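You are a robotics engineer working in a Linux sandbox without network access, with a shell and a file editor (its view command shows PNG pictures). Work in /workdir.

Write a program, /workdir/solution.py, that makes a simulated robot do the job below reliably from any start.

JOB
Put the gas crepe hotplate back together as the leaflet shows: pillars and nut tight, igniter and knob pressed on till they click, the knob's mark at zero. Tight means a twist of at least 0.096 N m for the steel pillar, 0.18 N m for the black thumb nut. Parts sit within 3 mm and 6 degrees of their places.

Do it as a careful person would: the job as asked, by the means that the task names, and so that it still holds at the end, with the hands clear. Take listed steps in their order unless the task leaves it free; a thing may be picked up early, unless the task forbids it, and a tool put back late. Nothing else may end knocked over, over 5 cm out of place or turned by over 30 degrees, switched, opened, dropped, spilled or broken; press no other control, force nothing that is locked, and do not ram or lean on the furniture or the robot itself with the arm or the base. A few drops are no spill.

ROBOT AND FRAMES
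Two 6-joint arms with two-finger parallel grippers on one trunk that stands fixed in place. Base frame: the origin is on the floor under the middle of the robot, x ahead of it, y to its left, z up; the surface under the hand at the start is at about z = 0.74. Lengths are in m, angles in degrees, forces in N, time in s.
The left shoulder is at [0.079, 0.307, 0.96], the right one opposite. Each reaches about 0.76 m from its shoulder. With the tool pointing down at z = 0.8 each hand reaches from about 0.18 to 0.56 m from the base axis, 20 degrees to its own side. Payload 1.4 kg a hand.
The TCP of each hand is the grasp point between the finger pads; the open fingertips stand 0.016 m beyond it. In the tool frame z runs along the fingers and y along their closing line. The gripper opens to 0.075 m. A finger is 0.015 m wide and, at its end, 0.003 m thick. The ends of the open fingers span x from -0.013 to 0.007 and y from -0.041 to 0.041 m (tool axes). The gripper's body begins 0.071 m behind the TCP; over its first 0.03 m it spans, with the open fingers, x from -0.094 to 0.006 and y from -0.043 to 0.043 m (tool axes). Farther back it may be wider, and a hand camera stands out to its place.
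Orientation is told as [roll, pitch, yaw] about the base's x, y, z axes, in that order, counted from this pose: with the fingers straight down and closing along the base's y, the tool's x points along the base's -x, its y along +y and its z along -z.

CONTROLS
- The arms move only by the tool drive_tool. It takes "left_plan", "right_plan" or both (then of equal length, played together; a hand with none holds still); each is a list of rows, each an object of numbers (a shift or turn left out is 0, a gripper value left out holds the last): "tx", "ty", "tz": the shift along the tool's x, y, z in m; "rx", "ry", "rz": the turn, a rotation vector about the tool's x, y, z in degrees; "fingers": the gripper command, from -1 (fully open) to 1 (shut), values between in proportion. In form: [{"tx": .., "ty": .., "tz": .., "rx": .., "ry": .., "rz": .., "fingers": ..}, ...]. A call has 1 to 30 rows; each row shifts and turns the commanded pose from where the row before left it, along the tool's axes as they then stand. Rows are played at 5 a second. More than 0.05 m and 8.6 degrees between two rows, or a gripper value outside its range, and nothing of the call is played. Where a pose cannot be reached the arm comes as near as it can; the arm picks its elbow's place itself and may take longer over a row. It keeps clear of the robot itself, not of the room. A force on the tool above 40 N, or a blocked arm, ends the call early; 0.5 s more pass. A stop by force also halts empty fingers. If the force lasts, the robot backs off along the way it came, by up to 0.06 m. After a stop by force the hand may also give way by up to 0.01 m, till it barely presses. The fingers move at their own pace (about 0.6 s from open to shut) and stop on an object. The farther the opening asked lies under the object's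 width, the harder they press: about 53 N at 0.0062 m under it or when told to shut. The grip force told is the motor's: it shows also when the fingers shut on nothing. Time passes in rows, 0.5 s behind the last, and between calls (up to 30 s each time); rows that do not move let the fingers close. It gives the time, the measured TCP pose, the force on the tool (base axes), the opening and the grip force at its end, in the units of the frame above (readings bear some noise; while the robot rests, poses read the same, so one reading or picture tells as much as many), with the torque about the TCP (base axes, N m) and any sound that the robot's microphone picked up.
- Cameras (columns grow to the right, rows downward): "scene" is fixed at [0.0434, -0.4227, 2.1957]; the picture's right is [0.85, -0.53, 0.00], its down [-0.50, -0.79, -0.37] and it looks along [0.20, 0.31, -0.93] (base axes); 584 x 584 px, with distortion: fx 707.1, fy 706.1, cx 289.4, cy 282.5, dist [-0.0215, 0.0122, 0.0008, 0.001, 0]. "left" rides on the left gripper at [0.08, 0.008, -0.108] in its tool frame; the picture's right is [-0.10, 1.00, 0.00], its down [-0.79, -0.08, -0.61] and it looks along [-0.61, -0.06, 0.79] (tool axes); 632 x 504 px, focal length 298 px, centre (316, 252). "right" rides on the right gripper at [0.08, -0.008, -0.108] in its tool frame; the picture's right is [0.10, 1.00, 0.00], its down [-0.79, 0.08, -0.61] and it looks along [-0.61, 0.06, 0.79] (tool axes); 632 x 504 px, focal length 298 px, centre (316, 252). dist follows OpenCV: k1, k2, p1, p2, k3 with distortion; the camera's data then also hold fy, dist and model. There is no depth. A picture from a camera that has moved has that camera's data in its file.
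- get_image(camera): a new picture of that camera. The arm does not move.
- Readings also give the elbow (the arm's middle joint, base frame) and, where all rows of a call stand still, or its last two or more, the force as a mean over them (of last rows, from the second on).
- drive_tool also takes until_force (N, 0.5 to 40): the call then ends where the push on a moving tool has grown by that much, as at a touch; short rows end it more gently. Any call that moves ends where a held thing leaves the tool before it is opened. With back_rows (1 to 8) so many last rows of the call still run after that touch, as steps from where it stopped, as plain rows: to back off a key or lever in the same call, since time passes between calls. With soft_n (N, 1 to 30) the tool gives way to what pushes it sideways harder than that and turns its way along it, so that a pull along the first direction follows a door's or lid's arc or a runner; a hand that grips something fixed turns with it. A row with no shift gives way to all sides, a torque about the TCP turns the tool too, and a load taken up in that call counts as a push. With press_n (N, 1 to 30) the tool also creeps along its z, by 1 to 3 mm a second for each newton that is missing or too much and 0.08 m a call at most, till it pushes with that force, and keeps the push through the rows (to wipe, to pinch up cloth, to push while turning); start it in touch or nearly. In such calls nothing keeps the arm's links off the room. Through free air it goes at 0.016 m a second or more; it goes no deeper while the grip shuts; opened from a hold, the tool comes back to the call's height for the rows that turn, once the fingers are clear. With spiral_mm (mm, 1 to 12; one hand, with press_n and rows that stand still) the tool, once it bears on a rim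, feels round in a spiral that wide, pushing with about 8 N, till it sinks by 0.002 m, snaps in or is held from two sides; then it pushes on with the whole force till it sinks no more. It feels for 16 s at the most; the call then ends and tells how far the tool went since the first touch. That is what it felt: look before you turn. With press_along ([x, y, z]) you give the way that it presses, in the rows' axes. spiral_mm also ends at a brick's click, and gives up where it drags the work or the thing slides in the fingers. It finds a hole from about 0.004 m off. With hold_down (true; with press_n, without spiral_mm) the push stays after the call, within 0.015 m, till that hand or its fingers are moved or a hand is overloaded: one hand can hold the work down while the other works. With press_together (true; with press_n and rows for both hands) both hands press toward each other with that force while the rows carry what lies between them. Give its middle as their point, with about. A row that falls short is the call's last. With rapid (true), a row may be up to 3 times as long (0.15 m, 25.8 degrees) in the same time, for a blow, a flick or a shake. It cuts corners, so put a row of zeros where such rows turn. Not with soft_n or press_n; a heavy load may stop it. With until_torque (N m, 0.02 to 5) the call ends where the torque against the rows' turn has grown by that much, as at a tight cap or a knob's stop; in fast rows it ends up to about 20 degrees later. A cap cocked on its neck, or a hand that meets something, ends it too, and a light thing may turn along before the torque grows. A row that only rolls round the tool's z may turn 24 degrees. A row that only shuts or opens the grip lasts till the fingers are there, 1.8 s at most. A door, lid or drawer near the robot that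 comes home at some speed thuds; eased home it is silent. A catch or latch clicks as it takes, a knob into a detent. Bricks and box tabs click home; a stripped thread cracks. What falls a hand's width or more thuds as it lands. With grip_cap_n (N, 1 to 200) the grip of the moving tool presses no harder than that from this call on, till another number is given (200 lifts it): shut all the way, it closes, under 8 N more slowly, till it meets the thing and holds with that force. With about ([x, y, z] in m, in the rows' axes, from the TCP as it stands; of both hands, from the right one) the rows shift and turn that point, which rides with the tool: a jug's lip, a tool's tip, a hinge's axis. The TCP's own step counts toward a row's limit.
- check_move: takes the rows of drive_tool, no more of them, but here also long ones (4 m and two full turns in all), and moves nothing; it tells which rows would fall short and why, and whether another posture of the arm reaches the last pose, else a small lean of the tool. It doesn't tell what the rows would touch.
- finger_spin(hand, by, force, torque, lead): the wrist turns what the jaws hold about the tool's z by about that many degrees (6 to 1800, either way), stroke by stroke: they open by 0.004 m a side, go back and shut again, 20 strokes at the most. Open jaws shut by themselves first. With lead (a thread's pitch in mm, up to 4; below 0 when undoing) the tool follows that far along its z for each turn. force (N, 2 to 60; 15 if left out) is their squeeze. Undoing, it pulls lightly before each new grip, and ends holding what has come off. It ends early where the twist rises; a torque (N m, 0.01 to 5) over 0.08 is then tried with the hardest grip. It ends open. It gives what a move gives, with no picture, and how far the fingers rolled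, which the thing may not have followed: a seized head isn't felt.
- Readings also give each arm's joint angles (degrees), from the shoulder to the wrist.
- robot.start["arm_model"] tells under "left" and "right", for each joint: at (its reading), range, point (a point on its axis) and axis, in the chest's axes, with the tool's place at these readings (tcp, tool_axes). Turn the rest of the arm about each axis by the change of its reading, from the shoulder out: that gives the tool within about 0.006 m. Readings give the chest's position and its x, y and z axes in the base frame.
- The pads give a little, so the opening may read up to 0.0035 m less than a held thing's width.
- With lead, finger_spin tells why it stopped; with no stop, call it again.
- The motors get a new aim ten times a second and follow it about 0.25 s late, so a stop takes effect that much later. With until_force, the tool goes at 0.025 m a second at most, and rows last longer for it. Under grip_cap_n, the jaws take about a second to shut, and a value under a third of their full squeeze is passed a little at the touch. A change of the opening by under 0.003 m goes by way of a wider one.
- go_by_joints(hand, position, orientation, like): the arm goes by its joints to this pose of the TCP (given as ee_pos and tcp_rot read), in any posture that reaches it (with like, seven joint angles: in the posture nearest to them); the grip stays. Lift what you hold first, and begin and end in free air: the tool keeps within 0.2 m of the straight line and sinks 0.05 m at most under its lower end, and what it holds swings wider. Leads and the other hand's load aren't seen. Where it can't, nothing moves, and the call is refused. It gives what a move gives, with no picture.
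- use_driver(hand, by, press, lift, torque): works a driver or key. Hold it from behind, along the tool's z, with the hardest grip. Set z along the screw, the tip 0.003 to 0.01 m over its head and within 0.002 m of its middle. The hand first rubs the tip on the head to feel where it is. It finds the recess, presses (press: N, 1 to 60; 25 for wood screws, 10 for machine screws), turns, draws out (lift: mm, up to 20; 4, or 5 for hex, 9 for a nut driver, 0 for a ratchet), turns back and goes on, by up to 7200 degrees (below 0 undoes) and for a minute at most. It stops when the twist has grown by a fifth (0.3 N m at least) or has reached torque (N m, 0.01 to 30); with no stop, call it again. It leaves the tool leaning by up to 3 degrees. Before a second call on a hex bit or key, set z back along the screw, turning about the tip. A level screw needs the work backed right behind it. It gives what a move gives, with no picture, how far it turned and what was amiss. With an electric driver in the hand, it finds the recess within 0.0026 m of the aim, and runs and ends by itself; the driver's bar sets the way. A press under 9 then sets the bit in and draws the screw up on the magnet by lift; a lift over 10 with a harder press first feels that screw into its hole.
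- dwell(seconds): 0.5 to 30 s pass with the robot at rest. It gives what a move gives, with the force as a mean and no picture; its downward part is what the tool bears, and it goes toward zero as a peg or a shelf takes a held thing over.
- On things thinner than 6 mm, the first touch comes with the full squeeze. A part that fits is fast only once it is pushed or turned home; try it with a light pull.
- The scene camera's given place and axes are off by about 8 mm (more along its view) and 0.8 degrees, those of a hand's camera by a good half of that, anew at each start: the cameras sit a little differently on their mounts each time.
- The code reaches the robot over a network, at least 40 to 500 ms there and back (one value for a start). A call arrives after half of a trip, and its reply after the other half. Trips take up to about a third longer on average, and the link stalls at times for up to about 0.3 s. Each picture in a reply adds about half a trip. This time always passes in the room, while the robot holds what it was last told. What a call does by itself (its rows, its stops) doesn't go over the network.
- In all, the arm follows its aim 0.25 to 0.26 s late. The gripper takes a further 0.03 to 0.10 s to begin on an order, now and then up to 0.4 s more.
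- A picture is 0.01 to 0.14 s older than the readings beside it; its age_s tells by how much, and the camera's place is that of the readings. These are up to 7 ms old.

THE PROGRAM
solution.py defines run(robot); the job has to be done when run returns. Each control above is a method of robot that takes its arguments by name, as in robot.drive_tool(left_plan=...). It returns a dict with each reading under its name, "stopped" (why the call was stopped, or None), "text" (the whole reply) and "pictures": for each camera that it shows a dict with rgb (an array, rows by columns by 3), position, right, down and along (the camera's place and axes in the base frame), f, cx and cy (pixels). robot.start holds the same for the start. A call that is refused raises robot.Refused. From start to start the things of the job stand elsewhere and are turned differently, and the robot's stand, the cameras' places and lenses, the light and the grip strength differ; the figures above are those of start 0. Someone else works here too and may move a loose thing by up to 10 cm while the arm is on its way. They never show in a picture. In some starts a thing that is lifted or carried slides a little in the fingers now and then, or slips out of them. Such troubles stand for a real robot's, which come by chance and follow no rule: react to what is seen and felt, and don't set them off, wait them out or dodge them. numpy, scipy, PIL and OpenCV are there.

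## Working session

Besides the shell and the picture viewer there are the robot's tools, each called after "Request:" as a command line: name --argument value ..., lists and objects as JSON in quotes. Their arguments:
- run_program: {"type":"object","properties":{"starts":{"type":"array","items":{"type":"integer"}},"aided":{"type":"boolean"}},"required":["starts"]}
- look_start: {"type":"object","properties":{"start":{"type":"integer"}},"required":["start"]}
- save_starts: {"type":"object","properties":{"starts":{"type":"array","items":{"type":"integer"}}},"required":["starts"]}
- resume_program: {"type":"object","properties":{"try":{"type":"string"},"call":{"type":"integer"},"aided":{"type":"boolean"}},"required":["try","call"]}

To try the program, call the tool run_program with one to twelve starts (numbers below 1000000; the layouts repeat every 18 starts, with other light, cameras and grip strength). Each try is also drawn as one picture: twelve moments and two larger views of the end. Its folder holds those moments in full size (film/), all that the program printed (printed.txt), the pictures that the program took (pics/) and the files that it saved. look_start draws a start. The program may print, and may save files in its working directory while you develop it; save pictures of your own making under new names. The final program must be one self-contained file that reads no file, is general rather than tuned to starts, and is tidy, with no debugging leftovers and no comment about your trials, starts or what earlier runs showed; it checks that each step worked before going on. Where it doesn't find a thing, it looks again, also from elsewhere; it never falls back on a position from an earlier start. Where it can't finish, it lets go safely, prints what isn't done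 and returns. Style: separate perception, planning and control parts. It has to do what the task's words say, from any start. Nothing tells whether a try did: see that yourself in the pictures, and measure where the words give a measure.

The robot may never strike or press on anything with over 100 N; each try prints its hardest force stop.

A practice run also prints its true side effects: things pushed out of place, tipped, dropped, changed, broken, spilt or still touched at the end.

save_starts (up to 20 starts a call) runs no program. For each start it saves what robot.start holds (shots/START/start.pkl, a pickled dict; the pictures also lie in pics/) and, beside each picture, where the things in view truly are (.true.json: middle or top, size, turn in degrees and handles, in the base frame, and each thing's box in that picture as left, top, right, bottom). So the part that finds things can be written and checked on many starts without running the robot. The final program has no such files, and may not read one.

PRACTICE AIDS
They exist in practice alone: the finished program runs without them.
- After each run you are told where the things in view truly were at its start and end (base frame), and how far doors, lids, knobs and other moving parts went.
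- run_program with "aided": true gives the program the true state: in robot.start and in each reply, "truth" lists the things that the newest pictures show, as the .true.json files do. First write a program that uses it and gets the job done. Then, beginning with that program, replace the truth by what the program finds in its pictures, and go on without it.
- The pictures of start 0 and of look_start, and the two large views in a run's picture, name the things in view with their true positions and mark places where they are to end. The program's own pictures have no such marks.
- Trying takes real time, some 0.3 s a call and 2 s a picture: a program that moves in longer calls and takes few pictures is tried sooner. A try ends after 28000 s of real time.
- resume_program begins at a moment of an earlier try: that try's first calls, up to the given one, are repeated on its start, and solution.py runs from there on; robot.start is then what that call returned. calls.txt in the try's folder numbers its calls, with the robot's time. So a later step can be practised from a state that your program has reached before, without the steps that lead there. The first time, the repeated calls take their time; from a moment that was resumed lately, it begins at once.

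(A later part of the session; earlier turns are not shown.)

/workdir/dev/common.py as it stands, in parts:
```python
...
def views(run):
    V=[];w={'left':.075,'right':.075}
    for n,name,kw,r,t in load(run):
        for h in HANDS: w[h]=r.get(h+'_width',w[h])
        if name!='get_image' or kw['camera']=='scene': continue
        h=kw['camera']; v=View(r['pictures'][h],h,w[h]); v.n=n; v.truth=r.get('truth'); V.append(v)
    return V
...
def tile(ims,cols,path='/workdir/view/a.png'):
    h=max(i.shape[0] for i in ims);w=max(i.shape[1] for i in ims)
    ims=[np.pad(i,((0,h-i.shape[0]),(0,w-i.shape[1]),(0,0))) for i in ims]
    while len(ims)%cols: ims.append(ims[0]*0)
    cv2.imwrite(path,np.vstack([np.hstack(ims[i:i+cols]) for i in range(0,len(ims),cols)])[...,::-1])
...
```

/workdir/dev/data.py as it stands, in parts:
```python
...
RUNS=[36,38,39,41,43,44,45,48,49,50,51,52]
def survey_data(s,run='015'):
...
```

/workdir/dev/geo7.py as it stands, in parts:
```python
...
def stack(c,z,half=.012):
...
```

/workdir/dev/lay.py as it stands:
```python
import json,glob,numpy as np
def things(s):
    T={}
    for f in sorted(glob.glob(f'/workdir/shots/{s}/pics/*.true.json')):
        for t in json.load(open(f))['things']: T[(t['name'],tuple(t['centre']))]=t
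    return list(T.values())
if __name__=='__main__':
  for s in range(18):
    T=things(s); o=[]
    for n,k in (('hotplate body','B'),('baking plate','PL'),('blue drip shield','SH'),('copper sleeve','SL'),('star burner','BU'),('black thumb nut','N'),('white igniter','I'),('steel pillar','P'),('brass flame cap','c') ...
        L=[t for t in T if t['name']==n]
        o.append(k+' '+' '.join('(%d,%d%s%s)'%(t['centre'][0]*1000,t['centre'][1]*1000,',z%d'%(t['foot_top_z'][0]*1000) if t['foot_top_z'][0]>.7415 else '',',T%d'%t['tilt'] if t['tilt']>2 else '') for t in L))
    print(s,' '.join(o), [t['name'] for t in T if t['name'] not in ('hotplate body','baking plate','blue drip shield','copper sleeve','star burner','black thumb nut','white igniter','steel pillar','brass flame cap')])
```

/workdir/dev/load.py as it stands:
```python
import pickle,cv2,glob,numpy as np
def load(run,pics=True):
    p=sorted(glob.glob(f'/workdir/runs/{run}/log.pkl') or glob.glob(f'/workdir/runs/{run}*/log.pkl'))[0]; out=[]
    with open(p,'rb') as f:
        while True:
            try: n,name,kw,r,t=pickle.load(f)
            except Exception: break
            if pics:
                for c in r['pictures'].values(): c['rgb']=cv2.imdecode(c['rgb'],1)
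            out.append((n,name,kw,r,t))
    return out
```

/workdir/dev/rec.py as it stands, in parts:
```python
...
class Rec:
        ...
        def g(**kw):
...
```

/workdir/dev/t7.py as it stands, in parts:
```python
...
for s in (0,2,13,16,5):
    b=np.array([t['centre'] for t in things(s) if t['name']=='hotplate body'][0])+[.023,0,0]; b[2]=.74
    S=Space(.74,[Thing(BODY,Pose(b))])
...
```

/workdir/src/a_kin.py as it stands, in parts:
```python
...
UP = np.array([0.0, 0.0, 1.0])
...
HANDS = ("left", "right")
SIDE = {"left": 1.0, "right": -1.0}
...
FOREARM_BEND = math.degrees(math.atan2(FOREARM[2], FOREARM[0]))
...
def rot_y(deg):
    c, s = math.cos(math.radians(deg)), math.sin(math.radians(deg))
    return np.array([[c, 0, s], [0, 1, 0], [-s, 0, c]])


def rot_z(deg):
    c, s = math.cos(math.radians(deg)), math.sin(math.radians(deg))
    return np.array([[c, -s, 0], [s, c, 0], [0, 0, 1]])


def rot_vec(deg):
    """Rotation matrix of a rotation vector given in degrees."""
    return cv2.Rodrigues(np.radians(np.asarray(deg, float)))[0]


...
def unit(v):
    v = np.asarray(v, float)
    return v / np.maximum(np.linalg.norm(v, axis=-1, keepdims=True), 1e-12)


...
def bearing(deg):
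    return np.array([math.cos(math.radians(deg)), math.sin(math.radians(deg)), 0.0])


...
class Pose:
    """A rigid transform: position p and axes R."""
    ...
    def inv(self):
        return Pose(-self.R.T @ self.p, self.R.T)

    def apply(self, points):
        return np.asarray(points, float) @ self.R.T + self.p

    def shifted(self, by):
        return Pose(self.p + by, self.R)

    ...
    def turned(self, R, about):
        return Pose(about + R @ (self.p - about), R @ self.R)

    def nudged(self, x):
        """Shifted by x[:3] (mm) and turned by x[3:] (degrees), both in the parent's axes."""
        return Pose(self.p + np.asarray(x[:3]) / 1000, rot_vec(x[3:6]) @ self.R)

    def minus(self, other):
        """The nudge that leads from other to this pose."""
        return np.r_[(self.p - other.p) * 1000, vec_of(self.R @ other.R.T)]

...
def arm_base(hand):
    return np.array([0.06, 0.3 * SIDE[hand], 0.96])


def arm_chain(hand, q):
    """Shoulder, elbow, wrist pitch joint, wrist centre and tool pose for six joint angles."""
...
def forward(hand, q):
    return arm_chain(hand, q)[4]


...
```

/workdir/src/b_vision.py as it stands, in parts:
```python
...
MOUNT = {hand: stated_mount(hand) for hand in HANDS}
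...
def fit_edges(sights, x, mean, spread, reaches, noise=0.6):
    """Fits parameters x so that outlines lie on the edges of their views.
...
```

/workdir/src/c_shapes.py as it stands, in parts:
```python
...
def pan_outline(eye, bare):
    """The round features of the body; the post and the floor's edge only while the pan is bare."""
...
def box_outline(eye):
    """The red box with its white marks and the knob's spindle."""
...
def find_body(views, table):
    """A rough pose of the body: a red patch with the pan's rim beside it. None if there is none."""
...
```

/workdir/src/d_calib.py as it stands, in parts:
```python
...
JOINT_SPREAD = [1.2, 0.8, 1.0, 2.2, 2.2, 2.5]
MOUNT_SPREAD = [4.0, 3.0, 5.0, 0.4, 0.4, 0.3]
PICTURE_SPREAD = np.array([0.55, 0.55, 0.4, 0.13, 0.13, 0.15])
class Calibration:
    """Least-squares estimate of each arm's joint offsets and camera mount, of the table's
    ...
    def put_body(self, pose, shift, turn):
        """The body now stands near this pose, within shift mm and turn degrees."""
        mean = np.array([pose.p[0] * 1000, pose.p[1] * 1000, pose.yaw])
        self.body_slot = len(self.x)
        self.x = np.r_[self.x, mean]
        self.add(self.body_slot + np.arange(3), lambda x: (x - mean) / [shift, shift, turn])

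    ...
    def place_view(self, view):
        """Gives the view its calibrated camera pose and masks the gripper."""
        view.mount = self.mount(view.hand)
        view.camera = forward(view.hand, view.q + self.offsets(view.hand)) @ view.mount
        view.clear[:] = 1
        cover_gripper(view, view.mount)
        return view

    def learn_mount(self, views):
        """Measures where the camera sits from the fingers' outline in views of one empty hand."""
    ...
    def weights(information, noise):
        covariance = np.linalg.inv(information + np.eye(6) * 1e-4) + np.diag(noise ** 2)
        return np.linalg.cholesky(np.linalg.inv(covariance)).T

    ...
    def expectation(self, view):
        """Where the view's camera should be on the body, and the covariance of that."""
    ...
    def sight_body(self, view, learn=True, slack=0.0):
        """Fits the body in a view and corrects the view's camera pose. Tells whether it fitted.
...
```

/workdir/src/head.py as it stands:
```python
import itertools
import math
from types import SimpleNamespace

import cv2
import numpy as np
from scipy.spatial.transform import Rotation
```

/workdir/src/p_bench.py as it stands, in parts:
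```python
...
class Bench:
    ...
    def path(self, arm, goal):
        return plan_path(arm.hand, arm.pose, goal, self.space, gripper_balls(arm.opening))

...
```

View /workdir/view/a.png

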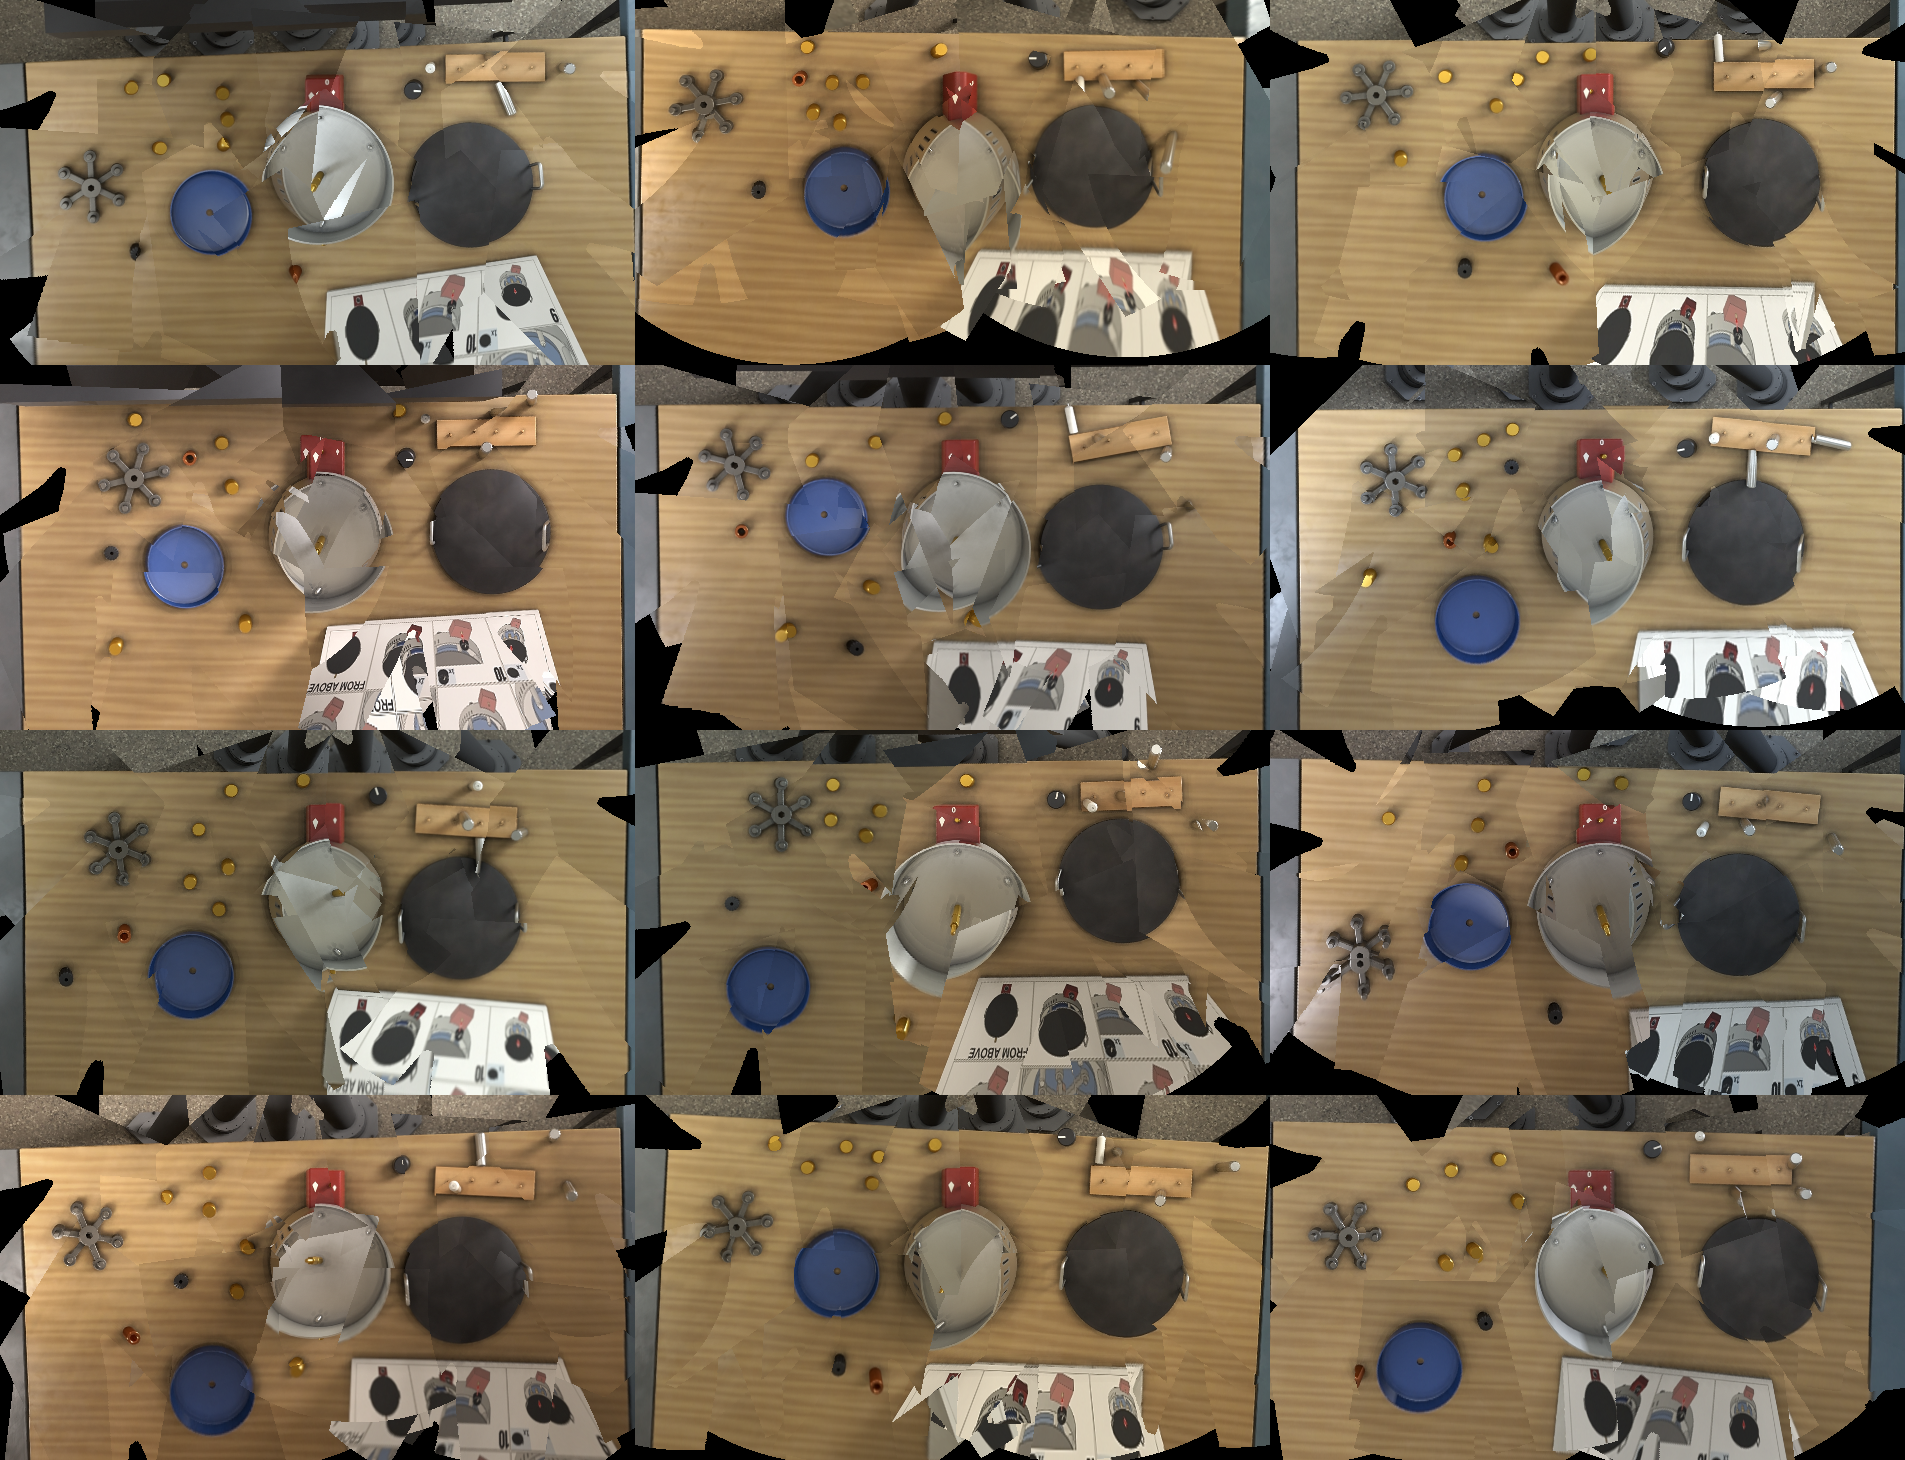

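```bash
cd /workdir/dev; cat > g1.py <<'E'
from data import *
out=[]
for s in RUNS:
    V=views(f'015_start{s}'); C=Calibration(); T=survey_data(s)[2]; tb=[t for t in T if t['name']=='hotplate body'][0]
    rec=[]
    for h in HANDS:
        W=[v for v in V if v.hand==h]; n0=len(C.terms); C.learn_mount(W[:5]); 
        term=C.terms[-1]; mw=term.J; mx=-np.linalg.solve(term.J,term.r)
        if C.body_slot is None: C.put_body(find_body(W[:2],C.table),15,6)
        for v in W[:5]: C.sight_body(C.place_view(v)); C.solve(True)
        rec.append((h,mx,mw,[]))
    for (h,mx,mw,L) in rec:
        for v in [v for v in V if v.hand==h]:
            C.place_view(v); expected,cov=C.expectation(v); root=np.linalg.cholesky(cov+np.diag([1,1,1,.25,.25,.25])*4)
            place=lambda z:(expected.nudged(root@z)@MOUNT[h]).inv()
            whole=lambda eye:pan_outline(eye,True)+box_outline(eye)
            z,info,agree,count=fit_edges([(v,whole,place)],np.zeros(6),0,np.full(6,1.5),(6,4,3,2,2),.5)
            if agree>max(60,.55*count):
                ir=np.linalg.inv(root); m=expected.nudged(root@z); L.append((v.n,v.q,m.p,m.R,ir.T@info@ir,agree,count))
    out.append((s,tb,rec)); print(s,[len(r[3]) for r in rec],flush=True)
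pickle.dump(out,open('/workdir/dev/g1.pkl','wb'))
E
time python3 g1.py
cat > g2.py <<'E'
from common import *
import pickle
from scipy.optimize import least_squares
D=pickle.load(open('/workdir/dev/g1.pkl','rb'))
def feats(h,q):
    sh,el,kn,wr,T=arm_chain(h,q); sw=rot_z(-SIDE[h]*q[0]); com=T.apply([-.03,0,-.11])
    off=(com-kn)@sw[:,0]; ax5=(rot_z(-SIDE[h]*q[0])@rot_y(q[1]+q[2]+q[3]-180))[:,0]*SIDE[h]; t5=np.cross(com-wr,-UP)@ax5
    t6=np.cross(T.apply([.08,0,-.11])-wr,-UP)@(-T.R[:,2]*SIDE[h])
    return (el-sh)@sw[:,0],(kn-el)@sw[:,0],off,t5,t6
NAMES=['2up','2fore','2off','3fore','3off','4off','5','6','o2','o3','o4','bx','by','bz','tx','tz']
def cam(h,q,f,x,g):
    d=np.array([0,g[0]*f[0]+g[1]*f[1]+g[2]*f[2]+g[8]*.25,g[3]*f[1]+g[4]*f[2]+g[9]*.25,g[5]*f[2]+g[10]*.25,g[6]*f[3],g[7]*f[4]])*4
    return (forward(h,q+x[:6]+d)@MOUNT[h].nudged(x[6:12]+[g[14],0,g[15],0,0,0])).shifted(np.array([g[11],g[12]*SIDE[h],g[13]])/1000)
def build(noise=PICTURE_SPREAD):
    rows=[]
    NG=len(NAMES); N=NG+len(D)*28
    for i,(s,tb,rec) in enumerate(D):
        yaw=tb['yaw']+90; b=np.array(tb['centre'])+bearing(yaw)*.0; o=NG+28*i
        b=np.array(tb['centre'])+[.0295*0+.023,0,0]
        for k,(h,mx,mw,L) in enumerate(rec):
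            sl=np.r_[0:NG,o+12*k:o+12*k+12,o+24:o+28]
            rows.append((sl,lambda x,mx=mx,mw=mw:np.r_[x[NG:NG+6]/JOINT_SPREAD,x[NG+6:NG+12]/MOUNT_SPREAD,mw@(x[NG+6:NG+12]-mx)],None))
            for n,q,p,R,info,ag,c in L:
                W=Calibration.weights(info,noise); m=Pose(p,R); f=feats(h,q)
                def raw(x,h=h,q=q,m=m,f=f,b=b,yaw=yaw):
                    B=Pose([b[0]+x[-3]/1000,b[1]+x[-2]/1000,.74+x[-4]/1000],rot_z(yaw+x[-1]))
                    return (B.inv()@cam(h,q,f,x[NG:NG+12],x[:NG])@MOUNT[h].inv()).minus(m)
                rows.append((sl,lambda x,raw=raw,W=W:W@raw(x),(s,h,n,q,raw,W)))
        rows.append((np.r_[o+24:o+28],lambda x:x/[.3,3,3,.35],None))
    return rows,N,NG
def solve(rows,N,NG,gs):
    x=np.zeros(N)
    for it in range(4):
        H=np.zeros((N,N)); b=np.zeros(N); H[:NG,:NG]+=np.diag(1/gs**2); b[:NG]+=x[:NG]/gs**2; chi=0
        for sl,f,tag in rows:
            r=f(x[sl]); J=np.stack([(f(x[sl]+d)-r)/.01 for d in np.eye(len(sl))*.01],1); w=1/(1+r@r/30) if tag and it>1 else 1
            H[np.ix_(sl,sl)]+=w*J.T@J; b[sl]+=w*J.T@r; chi+=(r@r if not tag else 30*np.log(1+r@r/30))
        x=x-np.linalg.solve(H,b)
    return x,chi,np.sqrt(np.diag(np.linalg.inv(H)))
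if __name__=='__main__':
    rows,N,NG=build(); print(len(rows))
    for name,on in (('none',[]),('sag',range(11)),('all',range(16))):
        gs=np.full(NG,1e-4); gs[list(on)]=np.r_[np.full(11,1.),np.full(5,4.)][list(on)]
        x,chi,sd=solve(rows,N,NG,gs); print(name,round(chi)); print(' '.join('%s %.2f(%.2f)'%(NAMES[i],x[i],sd[i]) for i in on))
        X=x[NG:].reshape(-1,28); A=np.r_[X[:,:12],X[:,12:24]]; print(' mean',A.mean(0).round(2),'\n sd',A.std(0).round(2),'\n body',X[:,24:].mean(0).round(2),X[:,24:].std(0).round(2))
        R=np.array([tag[4](x[sl]) for sl,f,tag in rows if tag]); print(' res mad',1.48*np.median(np.abs(R),0))
E
time python3 g2.py
```

```text
36 [8, 7]
38 [9, 10]
39 [10, 10]
41 [8, 7]
43 [9, 7]
44 [8, 9]
45 [7, 8]
48 [8, 8]
49 [8, 8]
50 [9, 7]
51 [10, 9]
52 [9, 10]
239
none 2453

 mean [ 0.02  0.15  0.28 -0.1   0.37  0.03 -0.43  0.42 -1.45 -0.03  0.01  0.  ] 
 sd [1.13 0.28 0.41 1.78 1.66 1.95 2.71 2.77 4.88 0.22 0.27 0.15] 
 body [ 0.02 -2.57 -4.04 -0.41] [0.07 6.16 5.88 0.74]
 res mad [0.84   0.8115 0.8595 0.1975 0.1429 0.1694]
sag 2171
2up 0.37(0.04) 2fore -1.29(0.42) 2off -0.26(0.15) 3fore 1.17(0.44) 3off 0.33(0.25) 4off 1.27(0.21) 5 -0.17(0.27) 6 -0.41(0.87) o2 1.02(0.43) o3 -0.74(0.46) o4 -0.18(0.41)
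 mean [ 0.03  0.03 -0.03 -0.04  0.37  0.07 -0.35  0.43 -1.01 -0.03  0.03  0.  ] 
 sd [1.14 0.25 0.37 1.72 1.66 1.96 2.74 2.79 4.86 0.23 0.26 0.15] 
 body [ 0.1  -3.17 -4.01 -0.4 ] [0.08 6.26 6.04 0.74]
 res mad [0.7012 0.7039 0.877  0.2224 0.1514 0.1653]
all 2087
2up 0.43(0.04) 2fore -0.53(0.44) 2off -0.65(0.18) 3fore 0.25(0.46) 3off 0.78(0.29) 4off 1.28(0.22) 5 0.40(0.32) 6 -0.44(0.86) o2 0.19(0.46) o3 -0.33(0.46) o4 0.28(0.42) bx 3.62(0.87) by 0.78(0.22) bz -1.92(0.67) tx 0.71(0.20) tz 1.00(0.38)
 mean [ 0.15  0.01 -0.01  0.06  0.36  0.17 -0.69  0.41 -1.22 -0.03  0.    0.01] 
 sd [1.16 0.24 0.35 1.7  1.66 1.97 2.76 2.81 4.86 0.25 0.26 0.14] 
 body [ 0.   -0.17 -4.27 -0.43] [0.08 6.38 5.97 0.74]
 res mad [0.5689 0.7075 0.8736 0.2336 0.1531 0.1676]
real	1m22.482s
user	1m16.100s
sys	0m2.237s

real	0m46.846s
user	0m45.690s
sys	0m0.191s
```

```bash
cd /workdir/dev; cat > g3.py <<'E'
from common import *
import pickle
from g2 import feats,D
# linearised global model: per-arm extras + global extras
Q0=np.array([20,35,75,55,90,0.])
def model(h,q,f,x,e,g):
    d=np.array([0,g[0]*f[0]+g[1]*f[1]+g[2]*f[2]+g[8]*.25,g[3]*f[1]+g[4]*f[2]+g[9]*.25,g[5]*f[2]+g[10]*.25,g[6]*f[3],g[7]*f[4]])*4
    d=d+e[:6]*(q-Q0)/57+e[6:12]*((q-Q0)/57)**2+np.array([0,e[18]*(f[0]+f[1]*.6+f[2]*.5),e[19]*(f[1]+f[2]*.8),e[20]*f[2],e[21]*f[3],0])*4
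    d=d+g[16:22]*np.array([0,1,1,np.tanh(f[2]/.005),np.tanh(f[3]/.005),np.tanh(f[4]/.005)])
    T=forward(h,q+x[:6]+d).turned(rot_vec([e[15],e[16],0]),arm_base(h)).shifted(e[12:15]/1000)
    return (T@MOUNT[h].nudged(x[6:12]+[g[14],0,g[15],0,0,0])).shifted(np.array([g[11],g[12]*SIDE[h],g[13]])/1000)
NG,NE=22,22; PER=2*(12+NE)+4; N=NG+PER*len(D); ROWS=[]; PRI=[]
import os
if not os.path.exists('g3.pkl'):
  from scipy.optimize import least_squares
  for i,(s,tb,rec) in enumerate(D):
    yaw=tb['yaw']+90; b=np.array(tb['centre'])+bearing(yaw)*.023; o=NG+PER*i
    for k,(h,mx,mw,L) in enumerate(rec):
        oa=o+(12+NE)*k; sl=np.r_[0:NG,oa:oa+12+NE,o+PER-4:o+PER]; PRI.append((oa,mx,mw))
        def raw(x,q,m,f): 
            B=Pose([b[0]+x[-3]/1000,b[1]+x[-2]/1000,.74+x[-4]/1000],rot_z(yaw+x[-1]))
            return (B.inv()@model(h,q,f,x[NG:NG+12],x[NG+12:NG+12+NE],x[:NG])@MOUNT[h].inv()).minus(m)
        def full(o6): x=np.zeros(len(sl)); x[NG:NG+6]=o6; x[NG+6:NG+12]=mx; return x
        x0=full(least_squares(lambda o6:np.concatenate([o6]+[raw(full(o6),q,Pose(p,R),feats(h,q))*[1,1,1,4,4,4]/3 for n,q,p,R,info,ag,c in L[:5]]),np.zeros(6)).x)
        for n,q,p,R,info,ag,c in L:
            m=Pose(p,R); f=feats(h,q); r=raw(x0,q,m,f); J=np.stack([(raw(x0+d,q,m,f)-r)/.01 for d in np.eye(len(sl))*.01],1)
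            ROWS.append((sl,J,r-J@x0,info,s,h,n,q,f))
  pickle.dump((ROWS,PRI),open('g3.pkl','wb'))
ROWS,PRI=pickle.load(open('g3.pkl','rb'))
def solve(gs,es,noise=PICTURE_SPREAD,js=JOINT_SPREAD,bs=1.):
    sp=np.r_[gs,np.tile(np.r_[js,MOUNT_SPREAD,es,js,MOUNT_SPREAD,es,.3,bs,bs,.35],len(D))]; gm=np.zeros(N)
    H=np.diag(1/sp**2); b=np.zeros(N); c=0; ld=np.log(sp).sum()*2
    for oa,mx,mw in PRI:
        sl=np.r_[oa+6:oa+12]; H[np.ix_(sl,sl)]+=mw.T@mw; b[sl]+=-mw.T@mw@mx; c+=((mw@mx)**2).sum()
    for sl,J,r,info,*_ in ROWS:
        W=Calibration.weights(info,noise); A=W@J; rr=W@r; H[np.ix_(sl,sl)]+=A.T@A; b[sl]+=A.T@rr; c+=rr@rr; ld-=2*np.log(np.diag(W)).sum()
    x=-np.linalg.solve(H,b); chi=c+b@x
    return x,chi,chi+ld+np.linalg.slogdet(H)[1]
if __name__=='__main__':
    z=np.full(NE,1e-4); g0=np.full(NG,1e-4); gall=np.r_[np.full(11,1.),np.full(5,4.),np.full(6,.3)]
    def t(name,gs,es,**k):
        x,chi,ev=solve(gs,es,**k); X=x[NG:].reshape(-1,PER); print('%-12s chi %.0f evid %.0f'%(name,chi,ev),X[:,-3:].mean(0).round(1),X[:,-3:].std(0).round(1)); return x
    def E(sl,v): e=z.copy(); e[sl]=v; return e
    t('none',g0,z); x=t('global',gall,z); print(x[:NG].round(2)); t('global bs6',gall,z,bs=6)
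    for name,e in (('gain',E(slice(0,6),.5)),('gain1',E(0,.5)),('gain23',E([1,2],.5)),('gain456',E([3,4,5],.5)),('quad',E(slice(6,12),.3)),('base',E(slice(12,15),4)),('basexy',E(slice(12,14),4)),('tilt',E(slice(15,17),.4)),('sag',E(slice(18,22),.4))): t(name,gall,e)
E
python3 g3.py; python3 -c "
import pickle
for s,tb,rec in pickle.load(open('/workdir/dev/g1.pkl','rb')): print(s,tb['centre'],tb['size'],tb['yaw'])"
```

```text
none         chi 3988 evid 3252 [-2.2 -2.9 -0.3] [5.2 4.5 0.6]
global       chi 3339 evid 2680 [-0.  -3.  -0.3] [5.4 4.5 0.6]
[ 0.42 -0.77 -0.5   0.23  0.45  1.    1.42 -0.    0.43 -0.18  0.13  3.54  0.71 -1.26  0.73  0.86 -0.    0.04 -0.02  0.08 -0.09 -0.01]
global bs6   chi 2412 evid 1829 [-0.6 -4.5 -0.5] [6.5 6.9 0.8]
gain         chi 2588 evid 2305 [-0.  -1.7 -0.2] [4.2 2.4 0.5]
gain1        chi 3127 evid 2542 [-0.  -2.7 -0.3] [5.1 4.  0.6]
gain23       chi 3088 evid 2562 [-0.  -2.4 -0.3] [5.  3.7 0.5]
gain456      chi 3160 evid 2693 [-0.  -2.7 -0.3] [5.3 4.1 0.6]
quad         chi 3105 evid 2610 [-0.  -2.6 -0.3] [5.2 4.3 0.6]
base         chi 2119 evid 1602 [-0.  -0.1 -0.1] [0.6 0.2 0.2]
basexy       chi 2170 evid 1611 [-0.  -0.1 -0.1] [0.6 0.2 0.2]
tilt         chi 2337 evid 1793 [-0.  -3.  -0.3] [5.4 4.3 0.6]
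sag          chi 3125 evid 2557 [-0.  -2.6 -0.3] [5.  4.  0.6]
36 [0.408, 0.067, 0.787] [0.232, 0.32, 0.094] -92.0
38 [0.642, 0.011, 0.787] [0.232, 0.32, 0.094] -89.0
39 [0.525, 0.025, 0.787] [0.232, 0.32, 0.094] -90.0
41 [0.385, 0.135, 0.787] [0.232, 0.32, 0.094] -91.0
43 [0.425, 0.075, 0.787] [0.232, 0.32, 0.094] -90.0
44 [0.57, 0.017, 0.787] [0.232, 0.32, 0.094] -90.0
45 [0.475, -0.025, 0.787] [0.232, 0.32, 0.094] -90.0
48 [0.441, 0.178, 0.787] [0.232, 0.32, 0.094] -91.0
49 [0.532, -0.088, 0.787] [0.232, 0.32, 0.094] -89.0
50 [0.471, 0.081, 0.787] [0.232, 0.32, 0.094] -92.0
51 [0.536, 0.02, 0.787] [0.232, 0.32, 0.094] -87.0
52 [0.537, 0.176, 0.787] [0.232, 0.32, 0.094] -89.0
```

```bash
cd /workdir/dev; cat > g4.py <<'E'
from g3 import *
z=np.full(NE,1e-4); g0=np.full(NG,1e-4); gall=np.r_[np.full(11,1.),np.full(5,4.),np.full(6,.3)]
def t(name,gs,es,**k):
    x,chi,ev=solve(gs,es,**k); X=x[NG:].reshape(-1,PER); print('%-12s chi %.0f evid %.0f'%(name,chi,ev)); return x
def E(*a):
    e=z.copy(); e[12:14]=6
    for sl,v in a: e[sl]=v
    return e
t('noglobal',g0,E()); x=t('base',gall,E()); X=x[NG:].reshape(-1,PER); print(x[:NG].round(2)); print(np.c_[X[:,0],X[:,24:26],X[:,34],X[:,58:60]].round(1))
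for name,e in (('gain',E((slice(0,6),.3))),('gain1',E((0,.3))),('gain23',E(([1,2],.3))),('gain456',E(([3,4,5],.3))),('quad',E((slice(6,12),.2))),('z',E((14,2))),('tilt',E((slice(15,17),.2))),('sag',E((slice(18,22),.2)))): t(name,gall,e)
for js in ([.4,.4,.4,2,2,2],[1,.3,.4,2,2,2],[.3,.3,.3,2,2,2]): t(str(js),gall,E(),js=js)
for k in range(6):
  for f in (.6,1.4): n=PICTURE_SPREAD.copy(); n[k]*=f; t(f'n{k} {f}',gall,E(),noise=n)
for on in ([0],[0,5],[0,5,11],[0,5,4,11,13],[0,5,6,19,20]):
    g=g0.copy(); g[on]=gall[on]; x=t(str(on),g,E()); print(x[on].round(2))
E
python3 g4.py
```

```text
noglobal     chi 2679 evid 2080
base         chi 2123 evid 1596
[ 0.38 -0.39 -0.8   0.33  1.01  0.65  1.   -0.09  0.08 -0.34  0.23  3.3   0.35 -1.52  0.86  1.23 -0.    0.01 -0.03  0.09 -0.04 -0.11]
[[ -0.6  -3.4  -1.8   1.   -1.3  -1.5]
 [  0.4 -11.6  -3.3   0.3   3.2   4.4]
 [ -0.3  -2.3   1.5  -0.5   1.7  -3.3]
 [ -0.2   6.7   6.2  -0.1   8.3  -2.2]
 [  0.6  -8.6   1.7   0.5   3.4   0.7]
 [  1.1   4.9  -3.9   0.2   0.9  -0.9]
 [  0.3  -4.4  -3.2  -0.4   4.2   4.2]
 [ -0.  -13.1   2.5  -1.2  -4.9  -1.6]
 [  0.6   5.2   2.5   0.7  13.4   2.9]
 [ -0.8  11.4  -0.1   0.4   3.8   2.8]
 [  0.2 -15.5   3.4  -0.2   5.8   0.4]
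 [  0.2   2.2   2.8   0.3  -2.6   1.6]]
gain         chi 1874 evid 1592
gain1        chi 2040 evid 1561
gain23       chi 2047 evid 1608
gain456      chi 2021 evid 1620
quad         chi 2007 evid 1585
z            chi 2089 evid 1580
tilt         chi 1328 evid 863
sag          chi 2077 evid 1590
[0.4, 0.4, 0.4, 2, 2, 2] chi 2194 evid 1535
[1, 0.3, 0.4, 2, 2, 2] chi 2170 evid 1535
[0.3, 0.3, 0.3, 2, 2, 2] chi 2230 evid 1540
n0 0.6       chi 2298 evid 1678
n0 1.4       chi 2020 evid 1570
n1 0.6       chi 2382 evid 1758
n1 1.4       chi 1990 evid 1543
n2 0.6       chi 2528 evid 1911
n2 1.4       chi 1888 evid 1437
n3 0.6       chi 2558 evid 1929
n3 1.4       chi 1886 evid 1446
n4 0.6       chi 2318 evid 1691
n4 1.4       chi 1995 evid 1552
n5 0.6       chi 2273 evid 1629
n5 1.4       chi 2053 evid 1617
[0]          chi 2626 evid 2034
[0.19]
[0, 5]       chi 2270 evid 1684
[0.32 1.46]
[0, 5, 11]   chi 2264 evid 1680
[0.33 1.46 3.01]
[0, 5, 4, 11, 13] chi 2200 evid 1625
[ 0.43  1.58 -0.07  3.38 -3.31]
[0, 5, 6, 19, 20] chi 2222 evid 1648
[ 0.28  0.76  0.64  0.12 -0.07]
```

```bash
cd /workdir/dev; cat > g5.py <<'E'
from g3 import *
z=np.full(NE,1e-4); g0=np.full(NG,1e-4); gall=np.r_[np.full(11,1.),np.full(5,4.),np.full(6,.3)]
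def t(name,gs,es,**k):
    k.setdefault('js',[.6,.35,.4,2,2,2])
    x,chi,ev=solve(gs,es,**k); X=x[NG:].reshape(-1,PER); print('%-12s chi %.0f evid %.0f'%(name,chi,ev)); return x
def E(*a):
    e=z.copy(); e[12:14]=3; e[15:17]=.5
    for sl,v in a: e[sl]=v
    return e
t('noglobal',g0,E()); x=t('base',gall,E()); X=x[NG:].reshape(-1,PER); print(x[:NG].round(2)); print(np.c_[X[:,0:3],X[:,24:26],X[:,27:29],X[:,34:37],X[:,58:60],X[:,61:63]].round(1))
for name,e in (('xy0',E(([12,13],.01))),('xy1.5',E(([12,13],1.5))),('xy5',E(([12,13],5))),('gain',E((slice(0,6),.3))),('gain1',E((0,.3))),('gain23',E(([1,2],.3))),('gain456',E(([3,4,5],.3))),('quad',E((slice(6,12),.2))),('z',E((14,2))),('z4',E((14,4))),('sag',E((slice(18,22),.2)))): t(name,gall,e)
for k in range(6):
  for f in (.5,1.4): n=PICTURE_SPREAD.copy(); n[k]*=f; t(f'n{k} {f}',gall,E(),noise=n)
for on in ([0],[0,5],[0,5,11],[0,5,4,11,13],[0,5,6,19,20]):
    g=g0.copy(); g[on]=gall[on]; x=t(str(on),g,E()); print(x[on].round(2))
E
python3 g5.py
```

```text
noglobal     chi 1995 evid 1354
base         chi 1296 evid 732
[ 0.35 -0.01 -0.57  0.04  1.2   0.37  0.86 -0.06  0.31 -0.13  0.1   2.63  0.73 -0.27  0.75  1.97 -0.    0.03 -0.01  0.13  0.04 -0.04]
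[[ -0.4   0.   -0.1  -2.6  -0.2   0.3  -0.8   0.8  -0.3  -0.1  -2.   -0.6  -0.2  -0.4]
 [  0.5  -0.2  -0.2  -9.8  -1.9   0.2  -0.7   0.1   0.   -0.1   3.    5.1  -0.   -0.5]
 [ -0.3   0.2   0.2  -3.    1.9   0.   -1.   -0.6  -0.3   0.1   0.8  -2.4  -0.2  -0.4]
 [ -0.3  -0.1   0.3   5.5   5.8   0.3  -0.6  -0.3   0.1   0.    6.7  -1.5  -0.1  -0.6]
 [  0.6   0.1  -0.5  -7.8   2.    0.   -0.7   0.3  -0.1   0.4   2.5   1.   -0.2  -0.9]
 [  1.    0.2  -0.1   4.3  -3.6  -0.1  -0.8   0.2  -0.2   0.1   0.6  -0.7  -0.1  -0.7]
 [  0.4  -0.1   0.3  -3.9  -2.1   0.3  -1.   -0.4   0.2   0.3   4.    3.7  -0.3  -1.1]
 [ -0.1  -0.4  -0.1 -12.2   1.8   0.1  -0.5  -1.2   0.   -0.1  -2.6  -1.9  -0.3  -0.6]
 [  0.5  -0.1   0.2   3.2   1.7   0.   -0.7   0.7   0.5  -0.4  12.3   2.7  -0.2  -0.8]
 [ -0.9   0.1   0.1   9.6  -0.4   0.1  -0.7   0.4  -0.1   0.3   2.4   2.4  -0.   -0.6]
 [  0.4   0.3  -0.8 -13.8   4.2   0.   -0.8  -0.4  -0.2   0.1   5.    1.4  -0.   -0.5]
 [ -0.    0.    0.1   1.4   1.1   0.1  -0.7   0.3   0.3  -0.1  -2.    0.6   0.1  -0.8]]
xy0          chi 2441 evid 1795
xy1.5        chi 1561 evid 956
xy5          chi 1208 evid 682
gain         chi 1096 evid 782
gain1        chi 1231 evid 716
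gain23       chi 1207 evid 736
gain456      chi 1207 evid 768
quad         chi 1221 evid 762
z            chi 1271 evid 727
z4           chi 1259 evid 739
sag          chi 1253 evid 737
n0 0.5       chi 1502 evid 818
n0 1.4       chi 1218 evid 732
n1 0.5       chi 1609 evid 921
n1 1.4       chi 1185 evid 702
n2 0.5       chi 1444 evid 774
n2 1.4       chi 1241 evid 749
n3 0.5       chi 1396 evid 713
n3 1.4       chi 1256 evid 772
n4 0.5       chi 1468 evid 784
n4 1.4       chi 1232 evid 749
n5 0.5       chi 1457 evid 746
n5 1.4       chi 1245 evid 772
[0]          chi 1938 evid 1305
[0.18]
[0, 5]       chi 1481 evid 853
[0.33 1.65]
[0, 5, 11]   chi 1466 evid 841
[0.33 1.65 2.64]
[0, 5, 4, 11, 13] chi 1376 evid 761
[ 0.45  1.19  0.39  2.89 -2.99]
[0, 5, 6, 19, 20] chi 1426 evid 810
[0.29 0.9  0.02 0.14 0.01]
```

```bash
cd /workdir/dev; python3 - <<'E'
s=open('g3.py').read()
s=s.replace("    T=forward(h,q+x[:6]+d).turned(rot_vec([e[15],e[16],0]),arm_base(h)).shifted(e[12:15]/1000)\n",
"""    sh,el,kn,wr,T=arm_chain(h,q+x[:6]+d); sw=rot_z(-SIDE[h]*q[0])
    T=T.shifted((unit(el-sh)*(e[27]+g[26])+unit(kn-el)*(e[28]+g[27])+unit(wr-kn)*e[29]+sw[:,0]*e[30]+sw[:,1]*e[31])/1000).turned(rot_vec(sw[:,0]*(e[32]+g[28]*SIDE[h])),sh)
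    T=(T@Pose((e[22:25]+[g[29],0,g[30]])/1000,rot_vec([e[25],e[26],0]))).turned(rot_vec([e[15]+g[22]*SIDE[h],e[16]+g[23],0]),arm_base(h)).shifted(e[12:15]/1000)
""").replace("NG,NE=22,22","NG,NE=31,33").replace("rot_z(yaw+x[-1]))","rot_z(yaw+x[-1])@rot_vec([x[24],x[25],0]))")
open('g3.py','w').write(s)
E
rm g3.pkl; cat > g5.py <<'E'
from g3 import *
z=np.full(NE,1e-4); g0=np.full(NG,1e-4); gall=np.r_[np.full(11,1.),np.full(5,4.),np.full(6,.3),np.full(4,1.),3,3,1,3,3]
def t(name,gs,es,**k):
    k.setdefault('js',[.6,.35,.4,2,2,2])
    x,chi,ev=solve(gs,es,**k); X=x[NG:].reshape(-1,PER); print('%-12s chi %.0f evid %.0f'%(name,chi,ev)); return x
def E(*a):
    e=z.copy(); e[12]=6; e[13]=3
    for sl,v in a: e[sl]=v
    return e
if __name__=='__main__':
  x=t('base',gall,E()); print(x[:NG].round(2))
  for off in ([22,23],[24,25]): g=gall.copy(); g[off]=1e-4; x=t(str(off),g,E()); print(x[:NG].round(2))
  no=([12,13],.01)
  for name,e in (('tilt',E(([15,16],.15))),('toolxyz',E(([22,23,24],2))),('toolrot',E(([25,26],1))),('links',E(([27,28,29],1.5))),('rad',E((30,3))),('tan',E((31,3))),('roll',E((32,.3))),('xy0',E(no)),('xy0 tool',E(no,([22,23,24],6),([25,26],2))),('xy0 radtan',E(no,([30,31],6))),('xy0 links',E(no,([27,28,29],4)))): t(name,gall,e)
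E
python3 g5.py
```

```text
base         chi 1229 evid 596
[ 0.43 -0.17 -0.77 -0.11  1.41  0.46  1.05 -0.06  0.55  0.09 -0.01  2.18  0.83  0.64  0.49  1.42 -0.    0.05  0.01  0.11  0.06 -0.04  0.05 -0.86 -0.04 -0.06 -0.7   0.51
  0.04  0.28  0.8 ]
[22, 23]     chi 1251 evid 608
[ 0.45 -0.31 -0.85  0.01  1.52  0.47  1.15 -0.06  0.7   0.01 -0.03  5.34  0.83  7.92  0.48  1.45 -0.    0.06  0.    0.1   0.06 -0.04  0.   -0.   -0.04  0.83 -0.84  0.65
  0.06  0.27  0.82]
[24, 25]     chi 1234 evid 590
[ 0.43 -0.18 -0.75 -0.11  1.39  0.47  0.98 -0.06  0.54  0.09 -0.02  2.38  0.82  1.09  0.49  1.41 -0.    0.05  0.01  0.11  0.06 -0.04  0.06 -0.79 -0.   -0.   -0.71  0.5
  0.04  0.28  0.79]
tilt         chi 1165 evid 577
toolxyz      chi 1174 evid 684
toolrot      chi 1194 evid 709
links        chi 1124 evid 593
rad          chi 1159 evid 578
tan          chi 1202 evid 615
roll         chi 1219 evid 609
xy0          chi 2470 evid 1728
xy0 tool     chi 2342 evid 2087
xy0 radtan   chi 2000 evid 1430
xy0 links    chi 2034 evid 1523
```

```bash
cd /workdir/dev; python3 - <<'E'
s=open('g3.py').read()
i=s.index("    d=np.array([0,g[0]"); j=s.index("    d=d+e[:6]")
s=s[:i]+"""    S=lambda a:math.sin(math.radians(a)); K=lambda a:math.cos(math.radians(a))
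    th=180-q[1]-q[2]-q[3]; up=S(q[1]); fo=S(q[1]+q[2]-FOREARM_BEND); wr=S(th)-.1*K(th)*K(q[5]); w5=-K(th)*S(q[4]-90)
    d=np.array([0,g[0]*(up+.6*fo+.17*S(th))+g[8],g[1]*(fo+.3*S(th))+g[9],g[2]*wr+g[3]*math.tanh(wr*12)+g[10]+g[7]*K(q[5]),g[4]*w5+g[5]*K(th)*S(q[5]),g[6]*S(th)*S(q[5])])
"""+s[j:]
open('g3.py','w').write(s)
E
rm g3.pkl; cat > g6.py <<'E'
from g5 import *
for on in ([0,1,2,3,4,5,6,7,8,9,10,11,12,13,14,15,23],[0,1,2,3,4,8,9,11,23],[0,1,2,4,8,9,11,23],[0,2,3,4,8,11,23],[0,2,3,4,8,23],[0,2,3,4,8,9,14,15,23],[0,1,2,3,4,8,9,11,12,15,23]):
    g=g0.copy(); g[on]=gall[on]; x=t(str(on),g,E(([15,16],.15))); print(x[on].round(2))
E
python3 g6.py
```

```text
[0, 1, 2, 3, 4, 5, 6, 7, 8, 9, 10, 11, 12, 13, 14, 15, 23] chi 1188 evid 573
[ 0.36  0.11  0.6   0.13  0.38  0.03  0.27 -0.08  0.15  0.01  0.05  2.63  0.52 -0.8   0.54  1.52 -0.84]
[0, 1, 2, 3, 4, 8, 9, 11, 23] chi 1260 evid 606
[ 0.27  0.35  0.23  0.17  0.18  0.35 -0.04  2.43 -0.8 ]
[0, 1, 2, 4, 8, 9, 11, 23] chi 1319 evid 658
[ 0.32  0.33  0.72  0.24  0.32 -0.1   2.39 -0.8 ]
[0, 2, 3, 4, 8, 11, 23] chi 1275 evid 613
[ 0.25  0.37  0.17  0.17  0.41  2.34 -0.8 ]
[0, 2, 3, 4, 8, 23] chi 1279 evid 614
[ 0.25  0.37  0.17  0.17  0.42 -0.8 ]
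[0, 2, 3, 4, 8, 9, 14, 15, 23] chi 1210 evid 562
[ 0.34  0.58  0.15  0.38  0.2   0.18  0.57  1.81 -0.82]
[0, 1, 2, 3, 4, 8, 9, 11, 12, 15, 23] chi 1215 evid 571
[ 0.32  0.29  0.45  0.15  0.37  0.26 -0.09  2.38  0.68  1.55 -0.84]
```

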